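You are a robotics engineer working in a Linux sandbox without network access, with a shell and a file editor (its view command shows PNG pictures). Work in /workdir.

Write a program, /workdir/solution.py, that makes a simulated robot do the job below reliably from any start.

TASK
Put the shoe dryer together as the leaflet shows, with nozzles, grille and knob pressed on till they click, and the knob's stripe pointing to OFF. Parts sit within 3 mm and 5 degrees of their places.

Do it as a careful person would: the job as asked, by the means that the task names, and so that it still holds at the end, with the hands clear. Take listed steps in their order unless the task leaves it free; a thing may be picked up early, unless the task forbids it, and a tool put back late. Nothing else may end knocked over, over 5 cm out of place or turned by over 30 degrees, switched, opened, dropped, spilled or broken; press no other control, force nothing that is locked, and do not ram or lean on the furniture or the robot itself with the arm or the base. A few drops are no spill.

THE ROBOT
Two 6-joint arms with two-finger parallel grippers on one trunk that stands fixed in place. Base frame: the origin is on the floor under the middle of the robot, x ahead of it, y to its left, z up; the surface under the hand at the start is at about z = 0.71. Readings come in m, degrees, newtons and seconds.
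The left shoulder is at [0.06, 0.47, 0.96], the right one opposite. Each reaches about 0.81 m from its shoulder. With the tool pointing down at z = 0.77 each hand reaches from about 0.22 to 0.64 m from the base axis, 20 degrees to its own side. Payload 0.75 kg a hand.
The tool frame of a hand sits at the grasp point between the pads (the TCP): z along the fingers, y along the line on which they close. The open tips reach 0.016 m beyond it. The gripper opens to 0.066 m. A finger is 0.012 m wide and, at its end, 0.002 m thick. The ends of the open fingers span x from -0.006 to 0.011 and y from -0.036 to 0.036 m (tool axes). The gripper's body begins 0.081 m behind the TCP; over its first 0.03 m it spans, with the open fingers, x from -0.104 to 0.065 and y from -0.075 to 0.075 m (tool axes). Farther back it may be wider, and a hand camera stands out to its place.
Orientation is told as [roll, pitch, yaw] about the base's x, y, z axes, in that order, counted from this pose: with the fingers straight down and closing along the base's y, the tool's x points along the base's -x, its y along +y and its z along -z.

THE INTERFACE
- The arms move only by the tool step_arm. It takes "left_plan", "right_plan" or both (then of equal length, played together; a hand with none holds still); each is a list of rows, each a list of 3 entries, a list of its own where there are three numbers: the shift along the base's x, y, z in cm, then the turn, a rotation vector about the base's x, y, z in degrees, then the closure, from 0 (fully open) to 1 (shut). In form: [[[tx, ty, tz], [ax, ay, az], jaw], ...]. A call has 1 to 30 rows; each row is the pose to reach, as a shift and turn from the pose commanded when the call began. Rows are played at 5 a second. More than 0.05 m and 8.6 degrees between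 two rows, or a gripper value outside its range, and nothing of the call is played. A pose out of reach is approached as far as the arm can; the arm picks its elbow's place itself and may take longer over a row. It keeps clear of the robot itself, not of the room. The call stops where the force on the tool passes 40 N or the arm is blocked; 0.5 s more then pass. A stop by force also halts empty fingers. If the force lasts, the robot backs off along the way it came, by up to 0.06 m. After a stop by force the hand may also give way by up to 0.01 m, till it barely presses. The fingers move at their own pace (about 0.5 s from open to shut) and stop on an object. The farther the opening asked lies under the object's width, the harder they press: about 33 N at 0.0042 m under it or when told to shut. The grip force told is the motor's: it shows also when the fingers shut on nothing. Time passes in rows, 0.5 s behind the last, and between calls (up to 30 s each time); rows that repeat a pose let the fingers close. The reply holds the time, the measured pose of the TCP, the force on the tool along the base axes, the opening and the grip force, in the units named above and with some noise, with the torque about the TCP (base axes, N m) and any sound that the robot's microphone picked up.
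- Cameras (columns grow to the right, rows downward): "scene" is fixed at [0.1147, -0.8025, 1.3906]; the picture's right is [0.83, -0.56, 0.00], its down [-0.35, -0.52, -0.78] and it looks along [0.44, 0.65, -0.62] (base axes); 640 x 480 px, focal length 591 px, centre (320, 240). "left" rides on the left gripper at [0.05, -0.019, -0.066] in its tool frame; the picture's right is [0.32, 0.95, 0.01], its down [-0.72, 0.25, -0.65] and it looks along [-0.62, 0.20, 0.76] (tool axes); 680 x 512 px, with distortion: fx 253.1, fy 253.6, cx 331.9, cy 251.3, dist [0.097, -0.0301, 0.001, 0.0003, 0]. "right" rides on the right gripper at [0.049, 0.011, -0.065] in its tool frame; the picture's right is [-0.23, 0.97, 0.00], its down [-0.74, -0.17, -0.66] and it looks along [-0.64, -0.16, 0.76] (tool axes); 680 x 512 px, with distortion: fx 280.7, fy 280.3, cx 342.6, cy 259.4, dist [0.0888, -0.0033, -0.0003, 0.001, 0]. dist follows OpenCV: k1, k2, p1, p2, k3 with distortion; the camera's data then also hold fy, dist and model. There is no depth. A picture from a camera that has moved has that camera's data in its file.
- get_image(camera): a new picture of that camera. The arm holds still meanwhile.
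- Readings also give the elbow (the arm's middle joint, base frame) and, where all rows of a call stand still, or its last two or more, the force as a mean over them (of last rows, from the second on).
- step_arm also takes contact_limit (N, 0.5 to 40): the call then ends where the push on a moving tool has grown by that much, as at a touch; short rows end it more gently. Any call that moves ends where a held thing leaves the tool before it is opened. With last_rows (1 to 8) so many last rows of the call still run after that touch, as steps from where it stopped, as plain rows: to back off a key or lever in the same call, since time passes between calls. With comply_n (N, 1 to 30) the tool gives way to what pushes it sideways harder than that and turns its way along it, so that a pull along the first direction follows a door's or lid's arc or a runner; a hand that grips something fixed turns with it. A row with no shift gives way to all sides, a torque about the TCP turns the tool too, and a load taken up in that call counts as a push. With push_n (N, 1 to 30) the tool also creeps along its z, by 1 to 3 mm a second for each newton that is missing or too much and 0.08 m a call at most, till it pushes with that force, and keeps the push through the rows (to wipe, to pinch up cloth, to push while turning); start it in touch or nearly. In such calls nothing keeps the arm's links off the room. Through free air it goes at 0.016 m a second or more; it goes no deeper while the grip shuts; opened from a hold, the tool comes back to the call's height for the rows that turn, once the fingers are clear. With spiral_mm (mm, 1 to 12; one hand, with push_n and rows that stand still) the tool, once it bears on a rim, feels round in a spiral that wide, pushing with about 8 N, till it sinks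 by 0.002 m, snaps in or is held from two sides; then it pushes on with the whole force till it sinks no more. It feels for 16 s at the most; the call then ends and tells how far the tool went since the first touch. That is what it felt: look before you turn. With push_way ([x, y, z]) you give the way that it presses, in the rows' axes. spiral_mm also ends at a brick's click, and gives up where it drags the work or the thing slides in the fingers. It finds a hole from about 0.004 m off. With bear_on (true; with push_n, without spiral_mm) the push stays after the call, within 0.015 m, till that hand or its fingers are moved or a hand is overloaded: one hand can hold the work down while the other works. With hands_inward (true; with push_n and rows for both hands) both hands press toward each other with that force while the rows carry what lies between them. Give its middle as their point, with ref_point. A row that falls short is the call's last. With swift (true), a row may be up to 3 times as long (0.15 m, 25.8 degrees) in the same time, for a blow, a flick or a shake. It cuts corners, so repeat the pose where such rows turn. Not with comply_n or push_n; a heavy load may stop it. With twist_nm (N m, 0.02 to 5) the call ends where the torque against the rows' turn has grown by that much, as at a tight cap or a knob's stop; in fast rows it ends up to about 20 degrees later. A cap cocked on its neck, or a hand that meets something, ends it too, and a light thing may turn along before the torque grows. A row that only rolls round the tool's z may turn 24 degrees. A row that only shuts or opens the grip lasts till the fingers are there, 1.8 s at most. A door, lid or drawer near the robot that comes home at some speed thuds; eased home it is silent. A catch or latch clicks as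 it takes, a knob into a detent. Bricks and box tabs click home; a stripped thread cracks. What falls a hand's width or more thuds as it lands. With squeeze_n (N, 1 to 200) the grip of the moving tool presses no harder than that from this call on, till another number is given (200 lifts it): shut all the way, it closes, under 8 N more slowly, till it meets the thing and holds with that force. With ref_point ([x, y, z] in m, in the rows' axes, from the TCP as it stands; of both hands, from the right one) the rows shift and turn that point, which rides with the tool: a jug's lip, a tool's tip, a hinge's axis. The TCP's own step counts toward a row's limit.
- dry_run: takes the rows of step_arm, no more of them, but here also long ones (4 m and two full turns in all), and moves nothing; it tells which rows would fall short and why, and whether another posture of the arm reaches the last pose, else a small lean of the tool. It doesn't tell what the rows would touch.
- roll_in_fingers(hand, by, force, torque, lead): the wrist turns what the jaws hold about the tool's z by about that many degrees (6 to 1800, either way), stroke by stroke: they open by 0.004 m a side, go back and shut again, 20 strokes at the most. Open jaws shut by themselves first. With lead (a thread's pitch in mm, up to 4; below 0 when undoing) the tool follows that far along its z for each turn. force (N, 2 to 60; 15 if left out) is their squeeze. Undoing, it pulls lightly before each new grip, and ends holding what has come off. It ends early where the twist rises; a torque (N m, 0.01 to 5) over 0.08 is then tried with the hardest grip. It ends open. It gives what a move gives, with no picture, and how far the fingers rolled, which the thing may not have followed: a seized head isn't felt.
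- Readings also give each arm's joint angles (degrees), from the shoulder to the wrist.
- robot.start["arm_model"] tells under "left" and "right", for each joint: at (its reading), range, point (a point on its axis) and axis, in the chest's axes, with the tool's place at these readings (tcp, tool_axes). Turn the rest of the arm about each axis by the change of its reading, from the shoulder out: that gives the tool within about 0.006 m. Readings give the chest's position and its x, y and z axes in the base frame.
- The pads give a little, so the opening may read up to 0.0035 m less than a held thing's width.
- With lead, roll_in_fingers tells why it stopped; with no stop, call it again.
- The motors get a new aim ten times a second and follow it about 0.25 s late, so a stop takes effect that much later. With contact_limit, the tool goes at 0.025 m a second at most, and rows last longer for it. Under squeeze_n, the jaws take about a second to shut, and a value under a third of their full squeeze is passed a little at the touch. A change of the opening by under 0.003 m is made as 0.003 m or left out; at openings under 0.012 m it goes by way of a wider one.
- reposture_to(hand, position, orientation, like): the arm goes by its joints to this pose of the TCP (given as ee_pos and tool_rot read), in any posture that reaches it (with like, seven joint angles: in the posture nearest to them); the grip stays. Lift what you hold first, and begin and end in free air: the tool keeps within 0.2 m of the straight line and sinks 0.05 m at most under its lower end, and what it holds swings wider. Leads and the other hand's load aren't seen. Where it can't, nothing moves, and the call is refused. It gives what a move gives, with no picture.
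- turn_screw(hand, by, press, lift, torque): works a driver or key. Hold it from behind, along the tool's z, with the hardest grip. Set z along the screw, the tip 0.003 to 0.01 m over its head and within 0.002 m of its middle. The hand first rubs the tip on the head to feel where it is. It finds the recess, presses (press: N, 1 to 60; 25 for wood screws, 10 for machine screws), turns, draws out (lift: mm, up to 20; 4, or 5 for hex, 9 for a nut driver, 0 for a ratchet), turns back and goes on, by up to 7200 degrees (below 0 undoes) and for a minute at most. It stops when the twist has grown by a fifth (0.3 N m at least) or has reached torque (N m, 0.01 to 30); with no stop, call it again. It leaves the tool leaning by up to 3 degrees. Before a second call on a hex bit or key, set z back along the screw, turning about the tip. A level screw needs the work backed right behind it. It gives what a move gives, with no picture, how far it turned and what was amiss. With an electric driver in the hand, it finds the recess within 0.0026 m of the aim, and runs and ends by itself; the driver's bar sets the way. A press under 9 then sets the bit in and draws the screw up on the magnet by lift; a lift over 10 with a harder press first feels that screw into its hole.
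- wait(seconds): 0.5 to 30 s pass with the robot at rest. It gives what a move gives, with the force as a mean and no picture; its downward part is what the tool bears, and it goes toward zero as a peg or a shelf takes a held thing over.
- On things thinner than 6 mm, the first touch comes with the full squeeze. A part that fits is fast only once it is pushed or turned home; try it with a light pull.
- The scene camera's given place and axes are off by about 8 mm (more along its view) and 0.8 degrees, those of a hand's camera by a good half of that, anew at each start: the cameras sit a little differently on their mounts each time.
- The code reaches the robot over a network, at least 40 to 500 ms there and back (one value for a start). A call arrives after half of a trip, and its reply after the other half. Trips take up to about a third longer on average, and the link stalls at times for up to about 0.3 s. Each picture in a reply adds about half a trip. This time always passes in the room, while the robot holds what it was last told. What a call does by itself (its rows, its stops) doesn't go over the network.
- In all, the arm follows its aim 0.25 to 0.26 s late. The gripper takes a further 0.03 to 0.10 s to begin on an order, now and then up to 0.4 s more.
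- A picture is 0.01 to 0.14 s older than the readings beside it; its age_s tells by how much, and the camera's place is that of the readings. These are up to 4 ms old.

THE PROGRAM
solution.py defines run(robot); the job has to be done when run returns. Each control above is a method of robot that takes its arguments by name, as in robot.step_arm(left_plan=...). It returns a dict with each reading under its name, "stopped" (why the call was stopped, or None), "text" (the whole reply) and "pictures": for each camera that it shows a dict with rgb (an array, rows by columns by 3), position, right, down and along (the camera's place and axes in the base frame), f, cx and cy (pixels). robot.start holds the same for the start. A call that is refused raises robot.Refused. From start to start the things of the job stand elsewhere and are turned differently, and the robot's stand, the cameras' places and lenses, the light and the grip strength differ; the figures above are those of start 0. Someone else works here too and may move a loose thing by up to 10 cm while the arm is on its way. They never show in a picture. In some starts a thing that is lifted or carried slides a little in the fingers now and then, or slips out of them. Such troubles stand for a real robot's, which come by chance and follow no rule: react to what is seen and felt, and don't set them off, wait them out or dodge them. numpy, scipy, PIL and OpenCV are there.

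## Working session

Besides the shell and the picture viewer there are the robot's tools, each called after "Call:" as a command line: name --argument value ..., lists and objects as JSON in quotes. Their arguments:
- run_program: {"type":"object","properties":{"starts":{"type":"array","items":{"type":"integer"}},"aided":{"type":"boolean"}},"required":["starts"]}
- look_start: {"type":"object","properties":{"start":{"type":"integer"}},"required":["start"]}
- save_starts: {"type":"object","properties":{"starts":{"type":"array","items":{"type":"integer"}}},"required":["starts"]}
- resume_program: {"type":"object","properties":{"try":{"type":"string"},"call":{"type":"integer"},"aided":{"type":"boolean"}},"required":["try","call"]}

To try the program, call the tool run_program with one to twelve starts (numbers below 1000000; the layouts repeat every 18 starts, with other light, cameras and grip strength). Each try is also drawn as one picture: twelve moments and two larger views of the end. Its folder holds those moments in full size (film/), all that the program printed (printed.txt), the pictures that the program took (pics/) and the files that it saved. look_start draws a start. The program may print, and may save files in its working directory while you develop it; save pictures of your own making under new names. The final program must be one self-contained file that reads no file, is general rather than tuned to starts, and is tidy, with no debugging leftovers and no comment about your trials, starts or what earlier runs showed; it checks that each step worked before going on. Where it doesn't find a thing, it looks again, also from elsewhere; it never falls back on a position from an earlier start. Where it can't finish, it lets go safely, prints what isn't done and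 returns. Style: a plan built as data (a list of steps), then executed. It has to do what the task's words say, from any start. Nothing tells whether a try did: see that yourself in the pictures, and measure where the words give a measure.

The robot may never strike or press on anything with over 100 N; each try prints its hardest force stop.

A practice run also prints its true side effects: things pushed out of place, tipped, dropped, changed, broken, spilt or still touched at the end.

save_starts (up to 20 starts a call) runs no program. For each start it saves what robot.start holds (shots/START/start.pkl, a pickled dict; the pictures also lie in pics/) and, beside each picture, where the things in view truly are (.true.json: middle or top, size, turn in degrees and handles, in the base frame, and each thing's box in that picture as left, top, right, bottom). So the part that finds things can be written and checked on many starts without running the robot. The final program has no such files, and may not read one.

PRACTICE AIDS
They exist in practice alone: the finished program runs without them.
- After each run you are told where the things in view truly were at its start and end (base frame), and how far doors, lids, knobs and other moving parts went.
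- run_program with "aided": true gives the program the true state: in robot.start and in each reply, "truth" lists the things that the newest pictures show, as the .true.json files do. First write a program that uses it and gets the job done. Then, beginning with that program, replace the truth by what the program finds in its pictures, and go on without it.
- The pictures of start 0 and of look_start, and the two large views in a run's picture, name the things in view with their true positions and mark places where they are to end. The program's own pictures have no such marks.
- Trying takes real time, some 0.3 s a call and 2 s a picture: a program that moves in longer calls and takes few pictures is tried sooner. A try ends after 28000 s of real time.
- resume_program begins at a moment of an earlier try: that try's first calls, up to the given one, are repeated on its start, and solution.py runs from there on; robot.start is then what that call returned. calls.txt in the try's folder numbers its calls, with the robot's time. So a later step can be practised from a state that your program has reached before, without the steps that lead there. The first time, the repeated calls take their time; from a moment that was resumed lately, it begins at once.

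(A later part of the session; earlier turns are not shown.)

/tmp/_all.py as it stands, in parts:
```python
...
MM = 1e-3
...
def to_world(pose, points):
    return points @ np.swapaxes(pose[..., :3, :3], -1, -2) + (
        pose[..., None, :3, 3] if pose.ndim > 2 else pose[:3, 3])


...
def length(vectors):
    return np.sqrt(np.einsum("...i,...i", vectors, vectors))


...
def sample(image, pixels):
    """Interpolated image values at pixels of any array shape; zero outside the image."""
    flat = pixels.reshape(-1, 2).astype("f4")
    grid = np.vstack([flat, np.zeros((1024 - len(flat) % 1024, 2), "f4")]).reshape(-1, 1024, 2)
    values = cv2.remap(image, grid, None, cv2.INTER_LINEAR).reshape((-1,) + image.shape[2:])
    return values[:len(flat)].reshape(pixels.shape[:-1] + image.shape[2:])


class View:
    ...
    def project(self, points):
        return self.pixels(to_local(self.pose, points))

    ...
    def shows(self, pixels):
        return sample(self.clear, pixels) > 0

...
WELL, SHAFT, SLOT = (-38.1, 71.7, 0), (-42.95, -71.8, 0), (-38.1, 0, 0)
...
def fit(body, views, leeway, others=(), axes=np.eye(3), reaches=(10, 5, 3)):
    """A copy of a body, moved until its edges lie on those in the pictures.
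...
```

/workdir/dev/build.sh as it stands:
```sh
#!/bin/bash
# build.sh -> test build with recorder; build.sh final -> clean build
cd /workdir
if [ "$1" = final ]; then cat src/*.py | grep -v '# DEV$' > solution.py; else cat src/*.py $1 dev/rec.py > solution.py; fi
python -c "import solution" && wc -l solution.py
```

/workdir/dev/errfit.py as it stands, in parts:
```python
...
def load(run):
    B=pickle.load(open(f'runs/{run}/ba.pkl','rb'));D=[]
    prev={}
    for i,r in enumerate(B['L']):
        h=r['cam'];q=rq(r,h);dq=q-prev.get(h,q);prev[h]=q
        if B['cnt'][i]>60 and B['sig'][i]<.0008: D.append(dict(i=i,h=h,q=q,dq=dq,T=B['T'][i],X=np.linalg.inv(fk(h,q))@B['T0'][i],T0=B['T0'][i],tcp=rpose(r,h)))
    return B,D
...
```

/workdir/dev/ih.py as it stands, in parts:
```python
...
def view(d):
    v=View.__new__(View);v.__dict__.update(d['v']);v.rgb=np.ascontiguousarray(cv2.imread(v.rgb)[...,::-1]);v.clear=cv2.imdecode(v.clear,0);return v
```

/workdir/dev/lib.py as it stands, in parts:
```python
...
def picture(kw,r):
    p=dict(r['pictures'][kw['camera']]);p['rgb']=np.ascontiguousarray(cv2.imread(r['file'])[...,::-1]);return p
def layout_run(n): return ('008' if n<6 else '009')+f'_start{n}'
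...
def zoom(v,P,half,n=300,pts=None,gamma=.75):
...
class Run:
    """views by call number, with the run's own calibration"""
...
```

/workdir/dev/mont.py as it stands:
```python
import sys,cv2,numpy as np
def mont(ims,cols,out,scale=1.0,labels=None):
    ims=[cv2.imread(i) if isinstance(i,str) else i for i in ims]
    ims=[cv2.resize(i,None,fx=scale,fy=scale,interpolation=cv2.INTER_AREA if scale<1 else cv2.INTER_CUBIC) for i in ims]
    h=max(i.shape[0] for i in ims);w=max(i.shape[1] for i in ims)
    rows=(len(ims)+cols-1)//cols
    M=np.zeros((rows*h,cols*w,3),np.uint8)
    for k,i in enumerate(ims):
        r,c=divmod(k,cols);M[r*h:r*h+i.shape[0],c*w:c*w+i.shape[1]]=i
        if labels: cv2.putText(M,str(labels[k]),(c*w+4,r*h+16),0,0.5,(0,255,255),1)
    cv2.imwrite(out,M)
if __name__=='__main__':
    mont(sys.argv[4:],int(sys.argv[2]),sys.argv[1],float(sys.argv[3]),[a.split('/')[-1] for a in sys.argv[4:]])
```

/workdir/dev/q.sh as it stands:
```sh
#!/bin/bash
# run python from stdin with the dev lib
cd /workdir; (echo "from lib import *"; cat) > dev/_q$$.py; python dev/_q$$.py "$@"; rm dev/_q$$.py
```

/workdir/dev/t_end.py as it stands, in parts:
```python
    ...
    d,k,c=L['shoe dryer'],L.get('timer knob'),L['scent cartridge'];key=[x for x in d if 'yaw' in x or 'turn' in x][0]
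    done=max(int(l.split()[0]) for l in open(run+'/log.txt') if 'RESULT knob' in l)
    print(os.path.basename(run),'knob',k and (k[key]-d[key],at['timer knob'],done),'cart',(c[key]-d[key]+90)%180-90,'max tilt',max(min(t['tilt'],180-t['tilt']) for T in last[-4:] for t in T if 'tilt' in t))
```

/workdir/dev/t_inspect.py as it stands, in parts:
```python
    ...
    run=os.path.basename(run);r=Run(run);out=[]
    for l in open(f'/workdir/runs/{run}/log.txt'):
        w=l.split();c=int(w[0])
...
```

View /tmp/a.png

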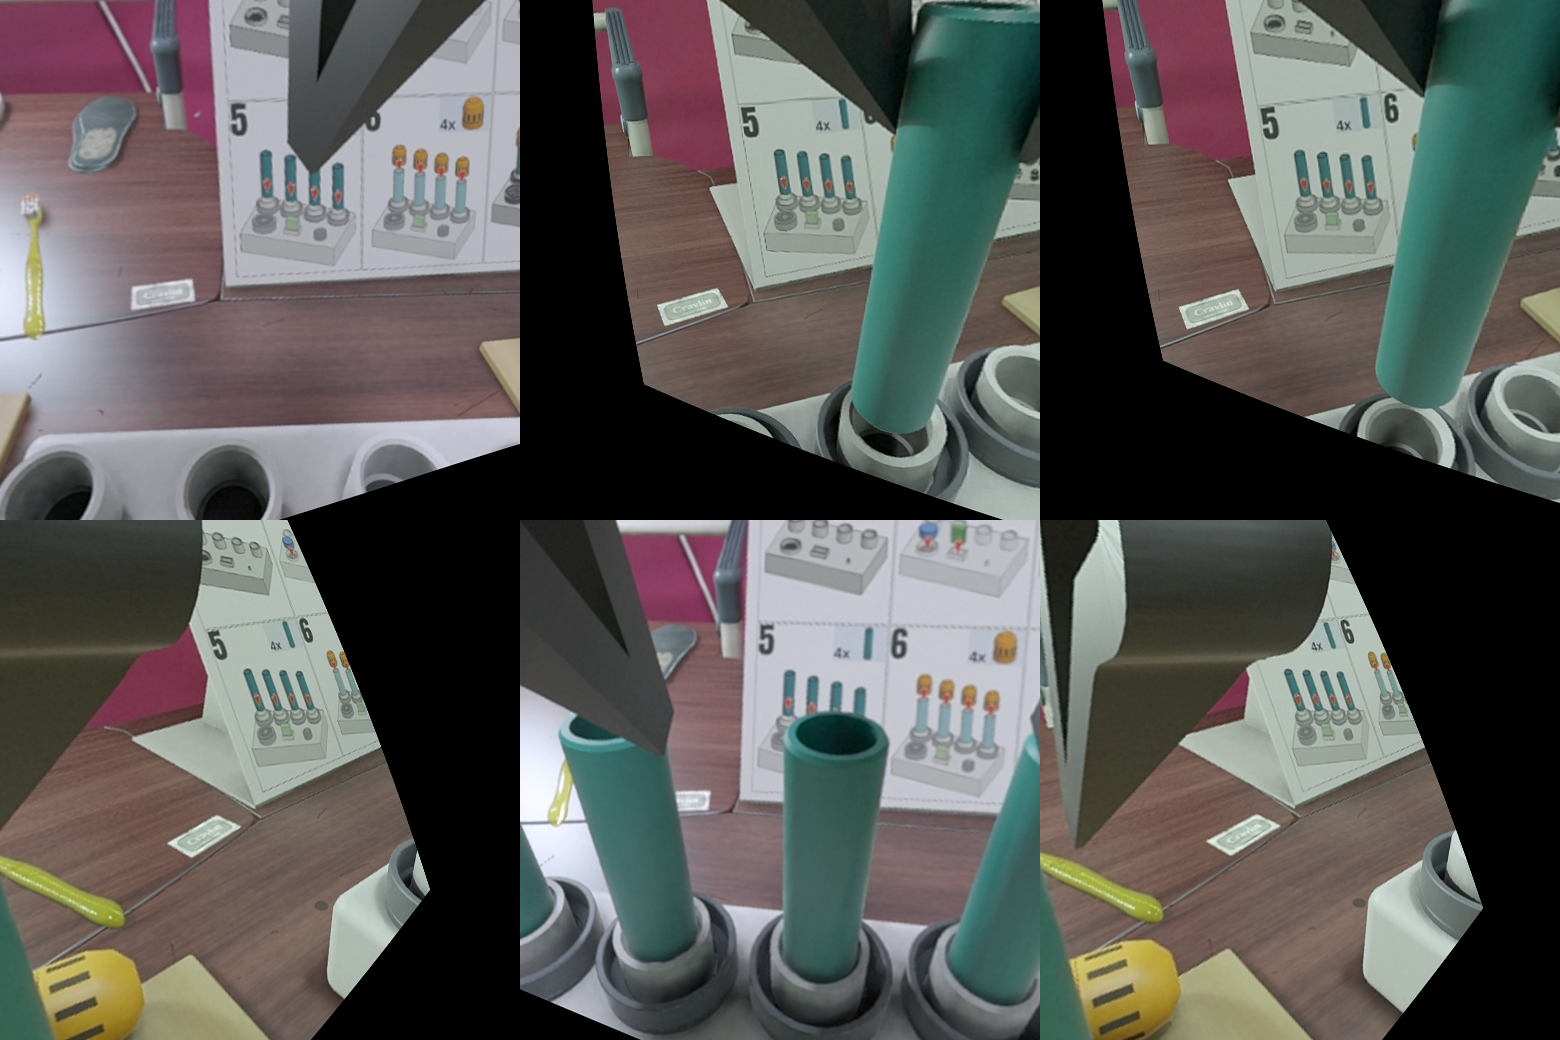

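```bash
cd /workdir && dev/q.sh <<'E'
r=Run('017_start64');V=[r.view(i) for i in r.pics]
P=np.array([.82,-.25,.82])
W=sorted(V,key=lambda v:-v.shows(v.project(P+np.random.default_rng(0).uniform(-1,1,(200,3))*[0,.17,.12])).mean()+length(v.eye-P))[:6]
cv2.imwrite('/tmp/a.png',np.vstack([np.hstack([zoom(v,P,.22,520) for v in W[k:k+3]]) for k in (0,3)]))
print([v.call for v in W])
E
```

```text
[579, 577, 451, 518, 489, 669]
```

View /tmp/a.png

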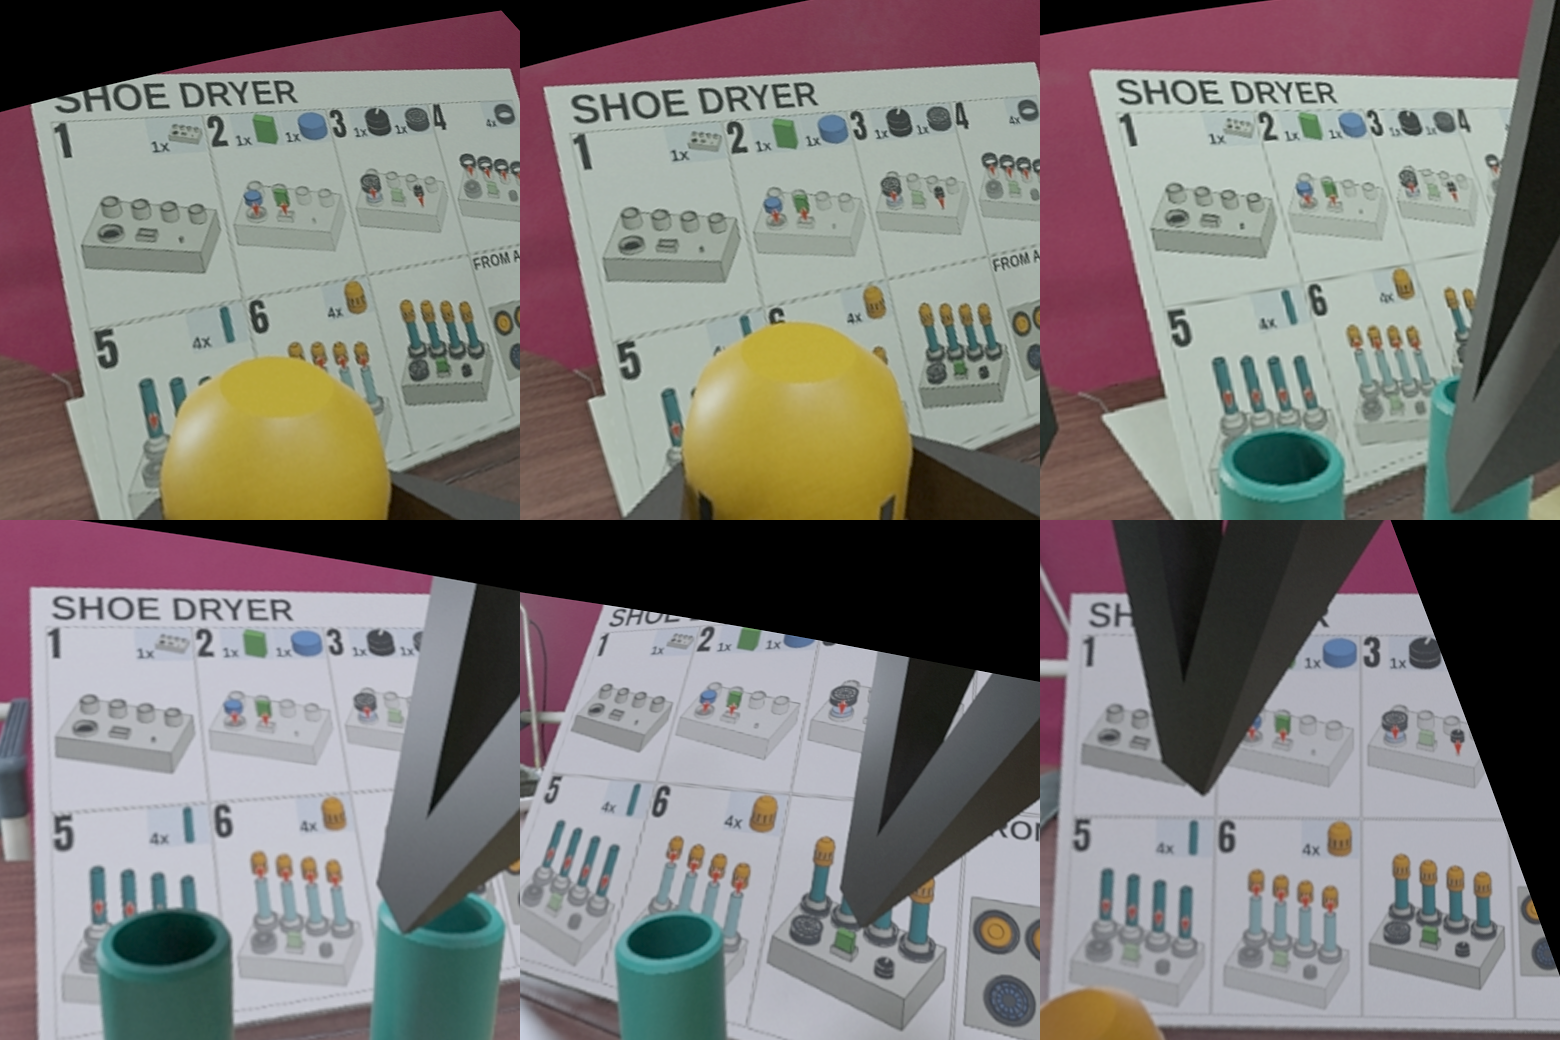

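```bash
cd /workdir && cat > dev/t_leaf.py <<'E'
from lib import *
r=Run('017_start64');im=zoom(r.view(577),[.82,-.25,.82],.33,780)
H=cv2.getPerspectiveTransform(np.float32([[50,134],[432,103],[470,251],[94,339]])+130,np.float32([[20,50],[500,50],[500,240],[20,240]]))
ref=cv2.warpPerspective(im,H,(680,440));sift=cv2.SIFT_create(contrastThreshold=.02);k0,d0=sift.detectAndCompute(ref,None);ims=[]
for run in sys.argv[2:]:
    run=os.path.basename(run);r=Run(run);got=[]
    V=[]
    for i in r.pics:
        p=r.R[i][2]['pictures'][r.R[i][1]['camera']];V.append((p['along'][0],i))
    for _,i in sorted(V)[::-1][:22]:
        v=r.view(i)
        for y in (-.2,.2):
            P=np.array([.85,y,.82]);z=zoom(v,P,.65*length(P-v.eye),600);k,d=sift.detectAndCompute(z,None)
            if len(k)<10: continue
            m=[a for a,b in cv2.BFMatcher().knnMatch(d0,d,2) if a.distance<.78*b.distance]
            if len(m)<12: continue
            H,inl=cv2.findHomography(np.float32([k[a.trainIdx].pt for a in m]),np.float32([k0[a.queryIdx].pt for a in m]),cv2.RANSAC,4)
            if H is not None:
                w=cv2.warpPerspective(z,H,(680,440));g=lambda x:cv2.GaussianBlur(x[:240].mean(-1),(0,0),2)-cv2.GaussianBlur(x[:240].mean(-1),(0,0),8)
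                got.append((np.corrcoef(g(w).ravel(),g(ref).ravel())[0,1],w))
    got=[x for x in got if np.isfinite(x[0])]
    w=cv2.resize(max(got,key=lambda x:x[0])[1],(320,207),interpolation=cv2.INTER_AREA) if got else np.zeros((207,320,3),'u1')
    cv2.putText(w,run[9:],(270,16),0,.6,(0,0,255),2);ims.append(w)
pickle.dump(ims,open(sys.argv[1],'wb'))
E
cd dev; export OMP_NUM_THREADS=1 OPENBLAS_NUM_THREADS=1; python t_leaf.py /tmp/l1.pkl ../runs/017_* ../runs/012_start{19,21,23,24,26,27} 2>&1 | grep -v -i "warn\|c /=" & python t_leaf.py /tmp/l2.pkl ../runs/014_* ../runs/016_start{55,57,60,61,62,63} 2>&1 | grep -v -i "warn\|c /="; wait; python - <<'E'
import pickle,numpy as np,cv2
I=pickle.load(open('/tmp/l1.pkl','rb'))+pickle.load(open('/tmp/l2.pkl','rb'))
cv2.imwrite('/tmp/a.png',np.vstack([np.hstack(I[k:k+6]) for k in range(0,36,6)]))
E
```

```text
(no output)
```

View /tmp/a.png

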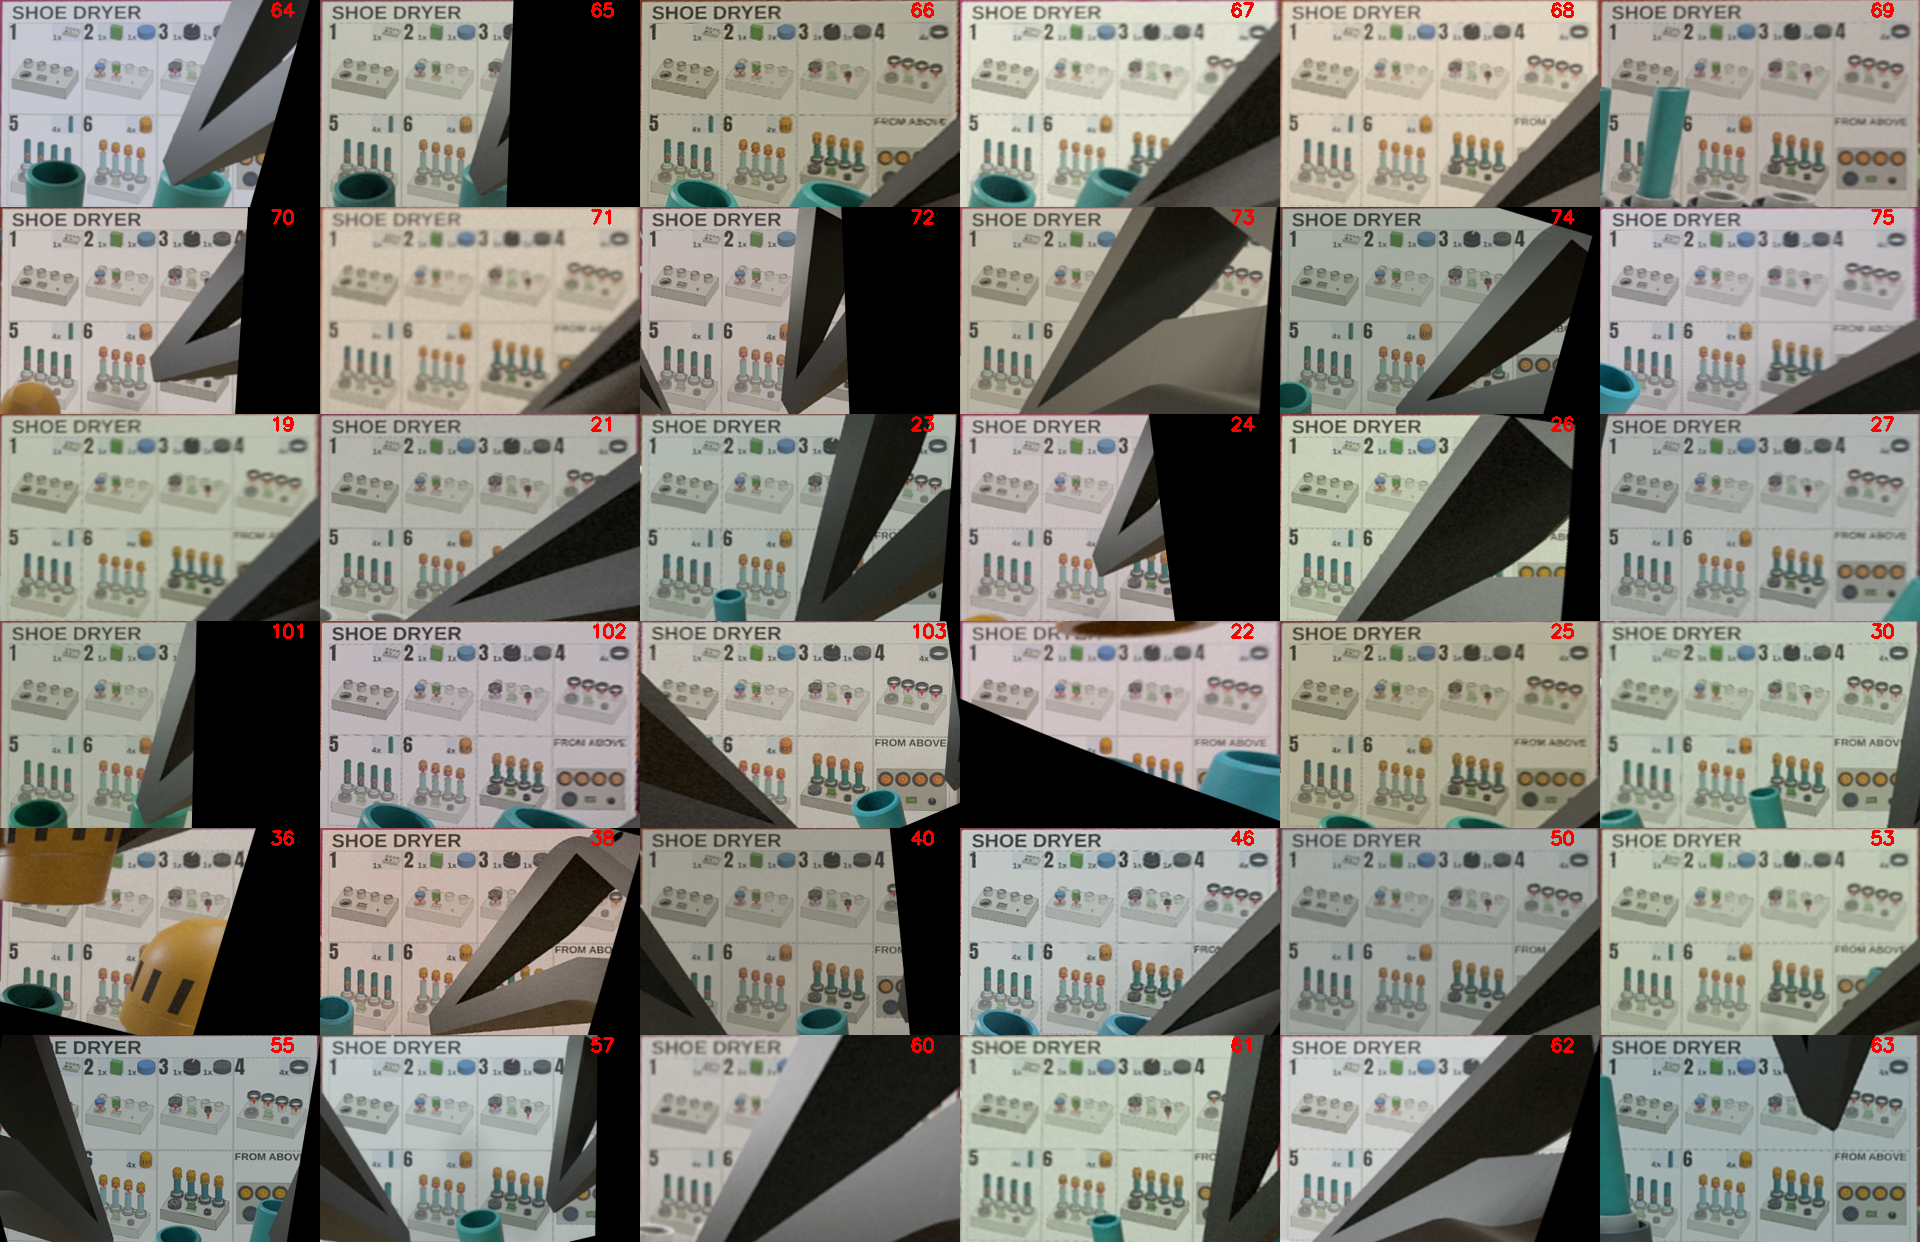

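```bash
cd /workdir; cat > dev/t_off.py <<'E'
from lib import *
ims=[]
for run in sys.argv[1:]:
    run=os.path.basename(run);r=Run(run)
    c=max(int(l.split()[0]) for l in open(f'/workdir/runs/{run}/log.txt') if 'RESULT knob' in l)
    V=[r.view(i) for i in [i for i in r.pics if i<=c][-2:]];B=fit(r.base,V,[3,3,0,0,0,1,0])
    x,y=np.mgrid[45:-25:240j,35:-35:240j];out=None
    v=min(V,key=lambda v:length((v.eye-to_world(B.pose,np.array(SHAFT)*MM+[.03,0,0]))[:2]))
    z=np.where(np.hypot(x,y)<14,19.8,0)
    im=sample(v.rgb,v.project(to_world(B.pose,(np.stack([x,y,z],-1)+SHAFT)*MM*B.scale)))[...,::-1].copy()
    im[::6,120]=(0,0,255);cv2.putText(im,run[9:],(4,230),0,.6,(0,0,255),2);ims.append(im)
ims+=[0*ims[0]]*(-len(ims)%6)
cv2.imwrite('/tmp/a.png',np.vstack([np.hstack(ims[k:k+6]) for k in range(0,len(ims),6)]))
E
cd dev; python t_off.py ../runs/017_* ../runs/014_* ../runs/012_start{23,24,26,27,29,31}
```

```text
(no output)
```

View /tmp/a.png

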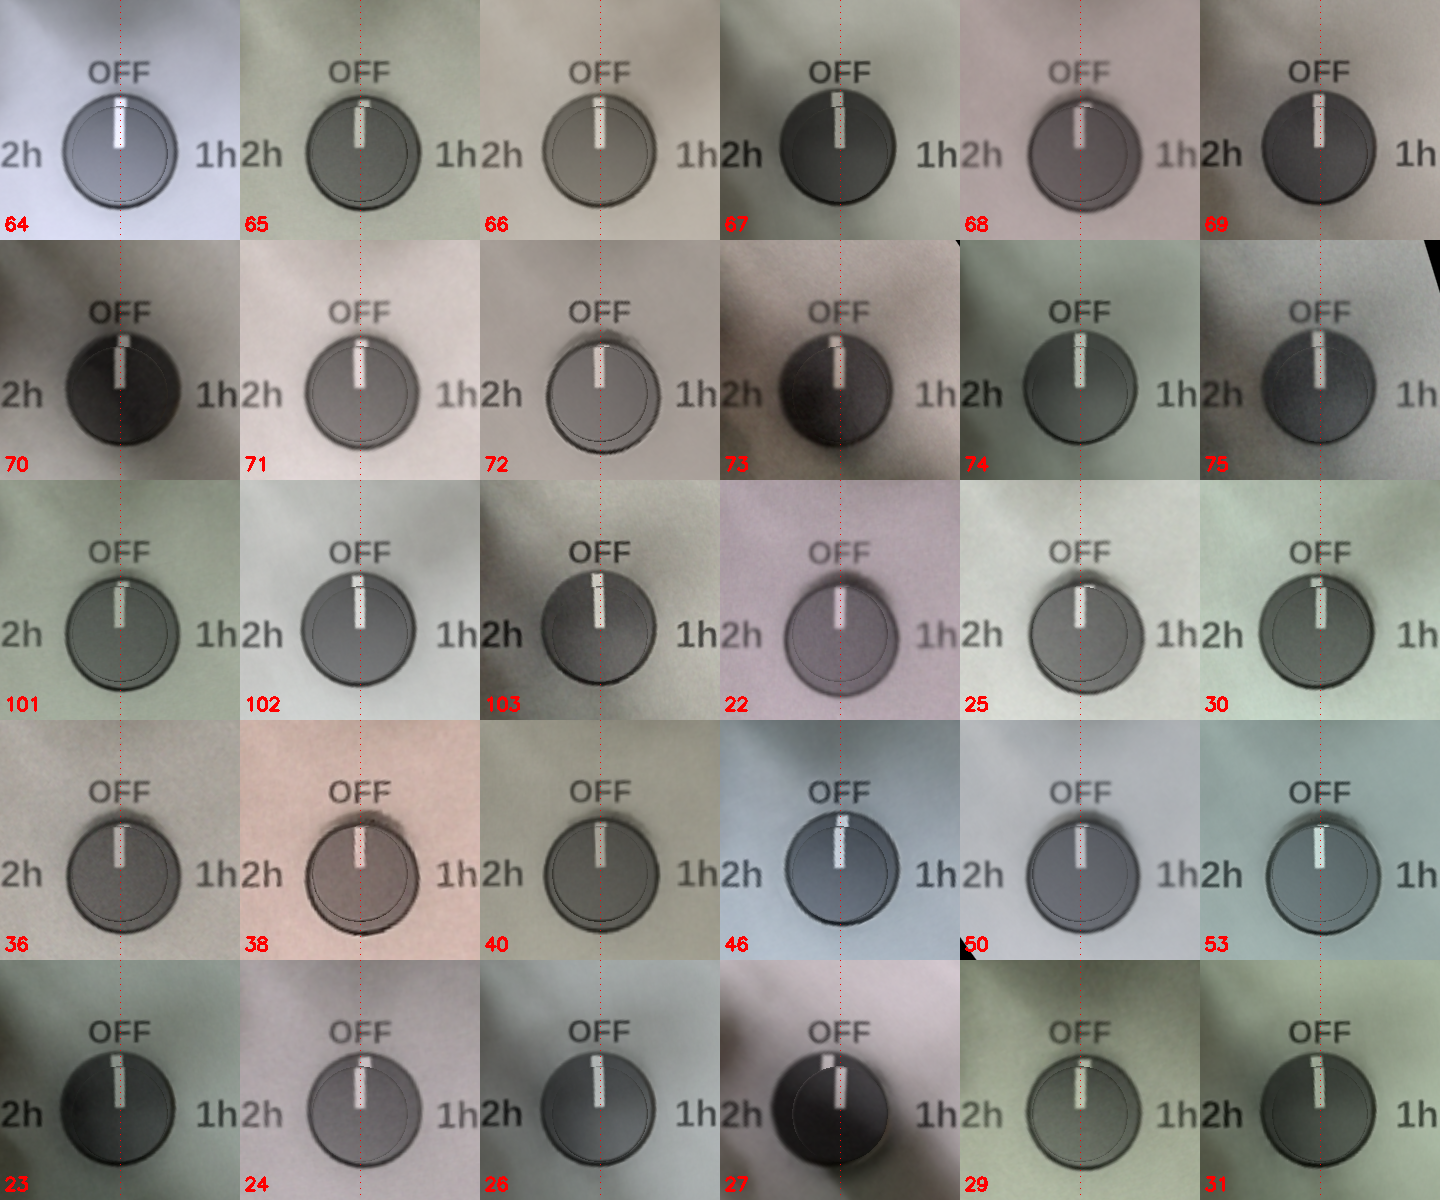

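```bash
cd /workdir; bash dev/build.sh; df -h /workdir | tail -1; du -sh runs
```

```text
2113 solution.py
/dev/vda        252G   11G   72G  13% /
8.0G	runs
```

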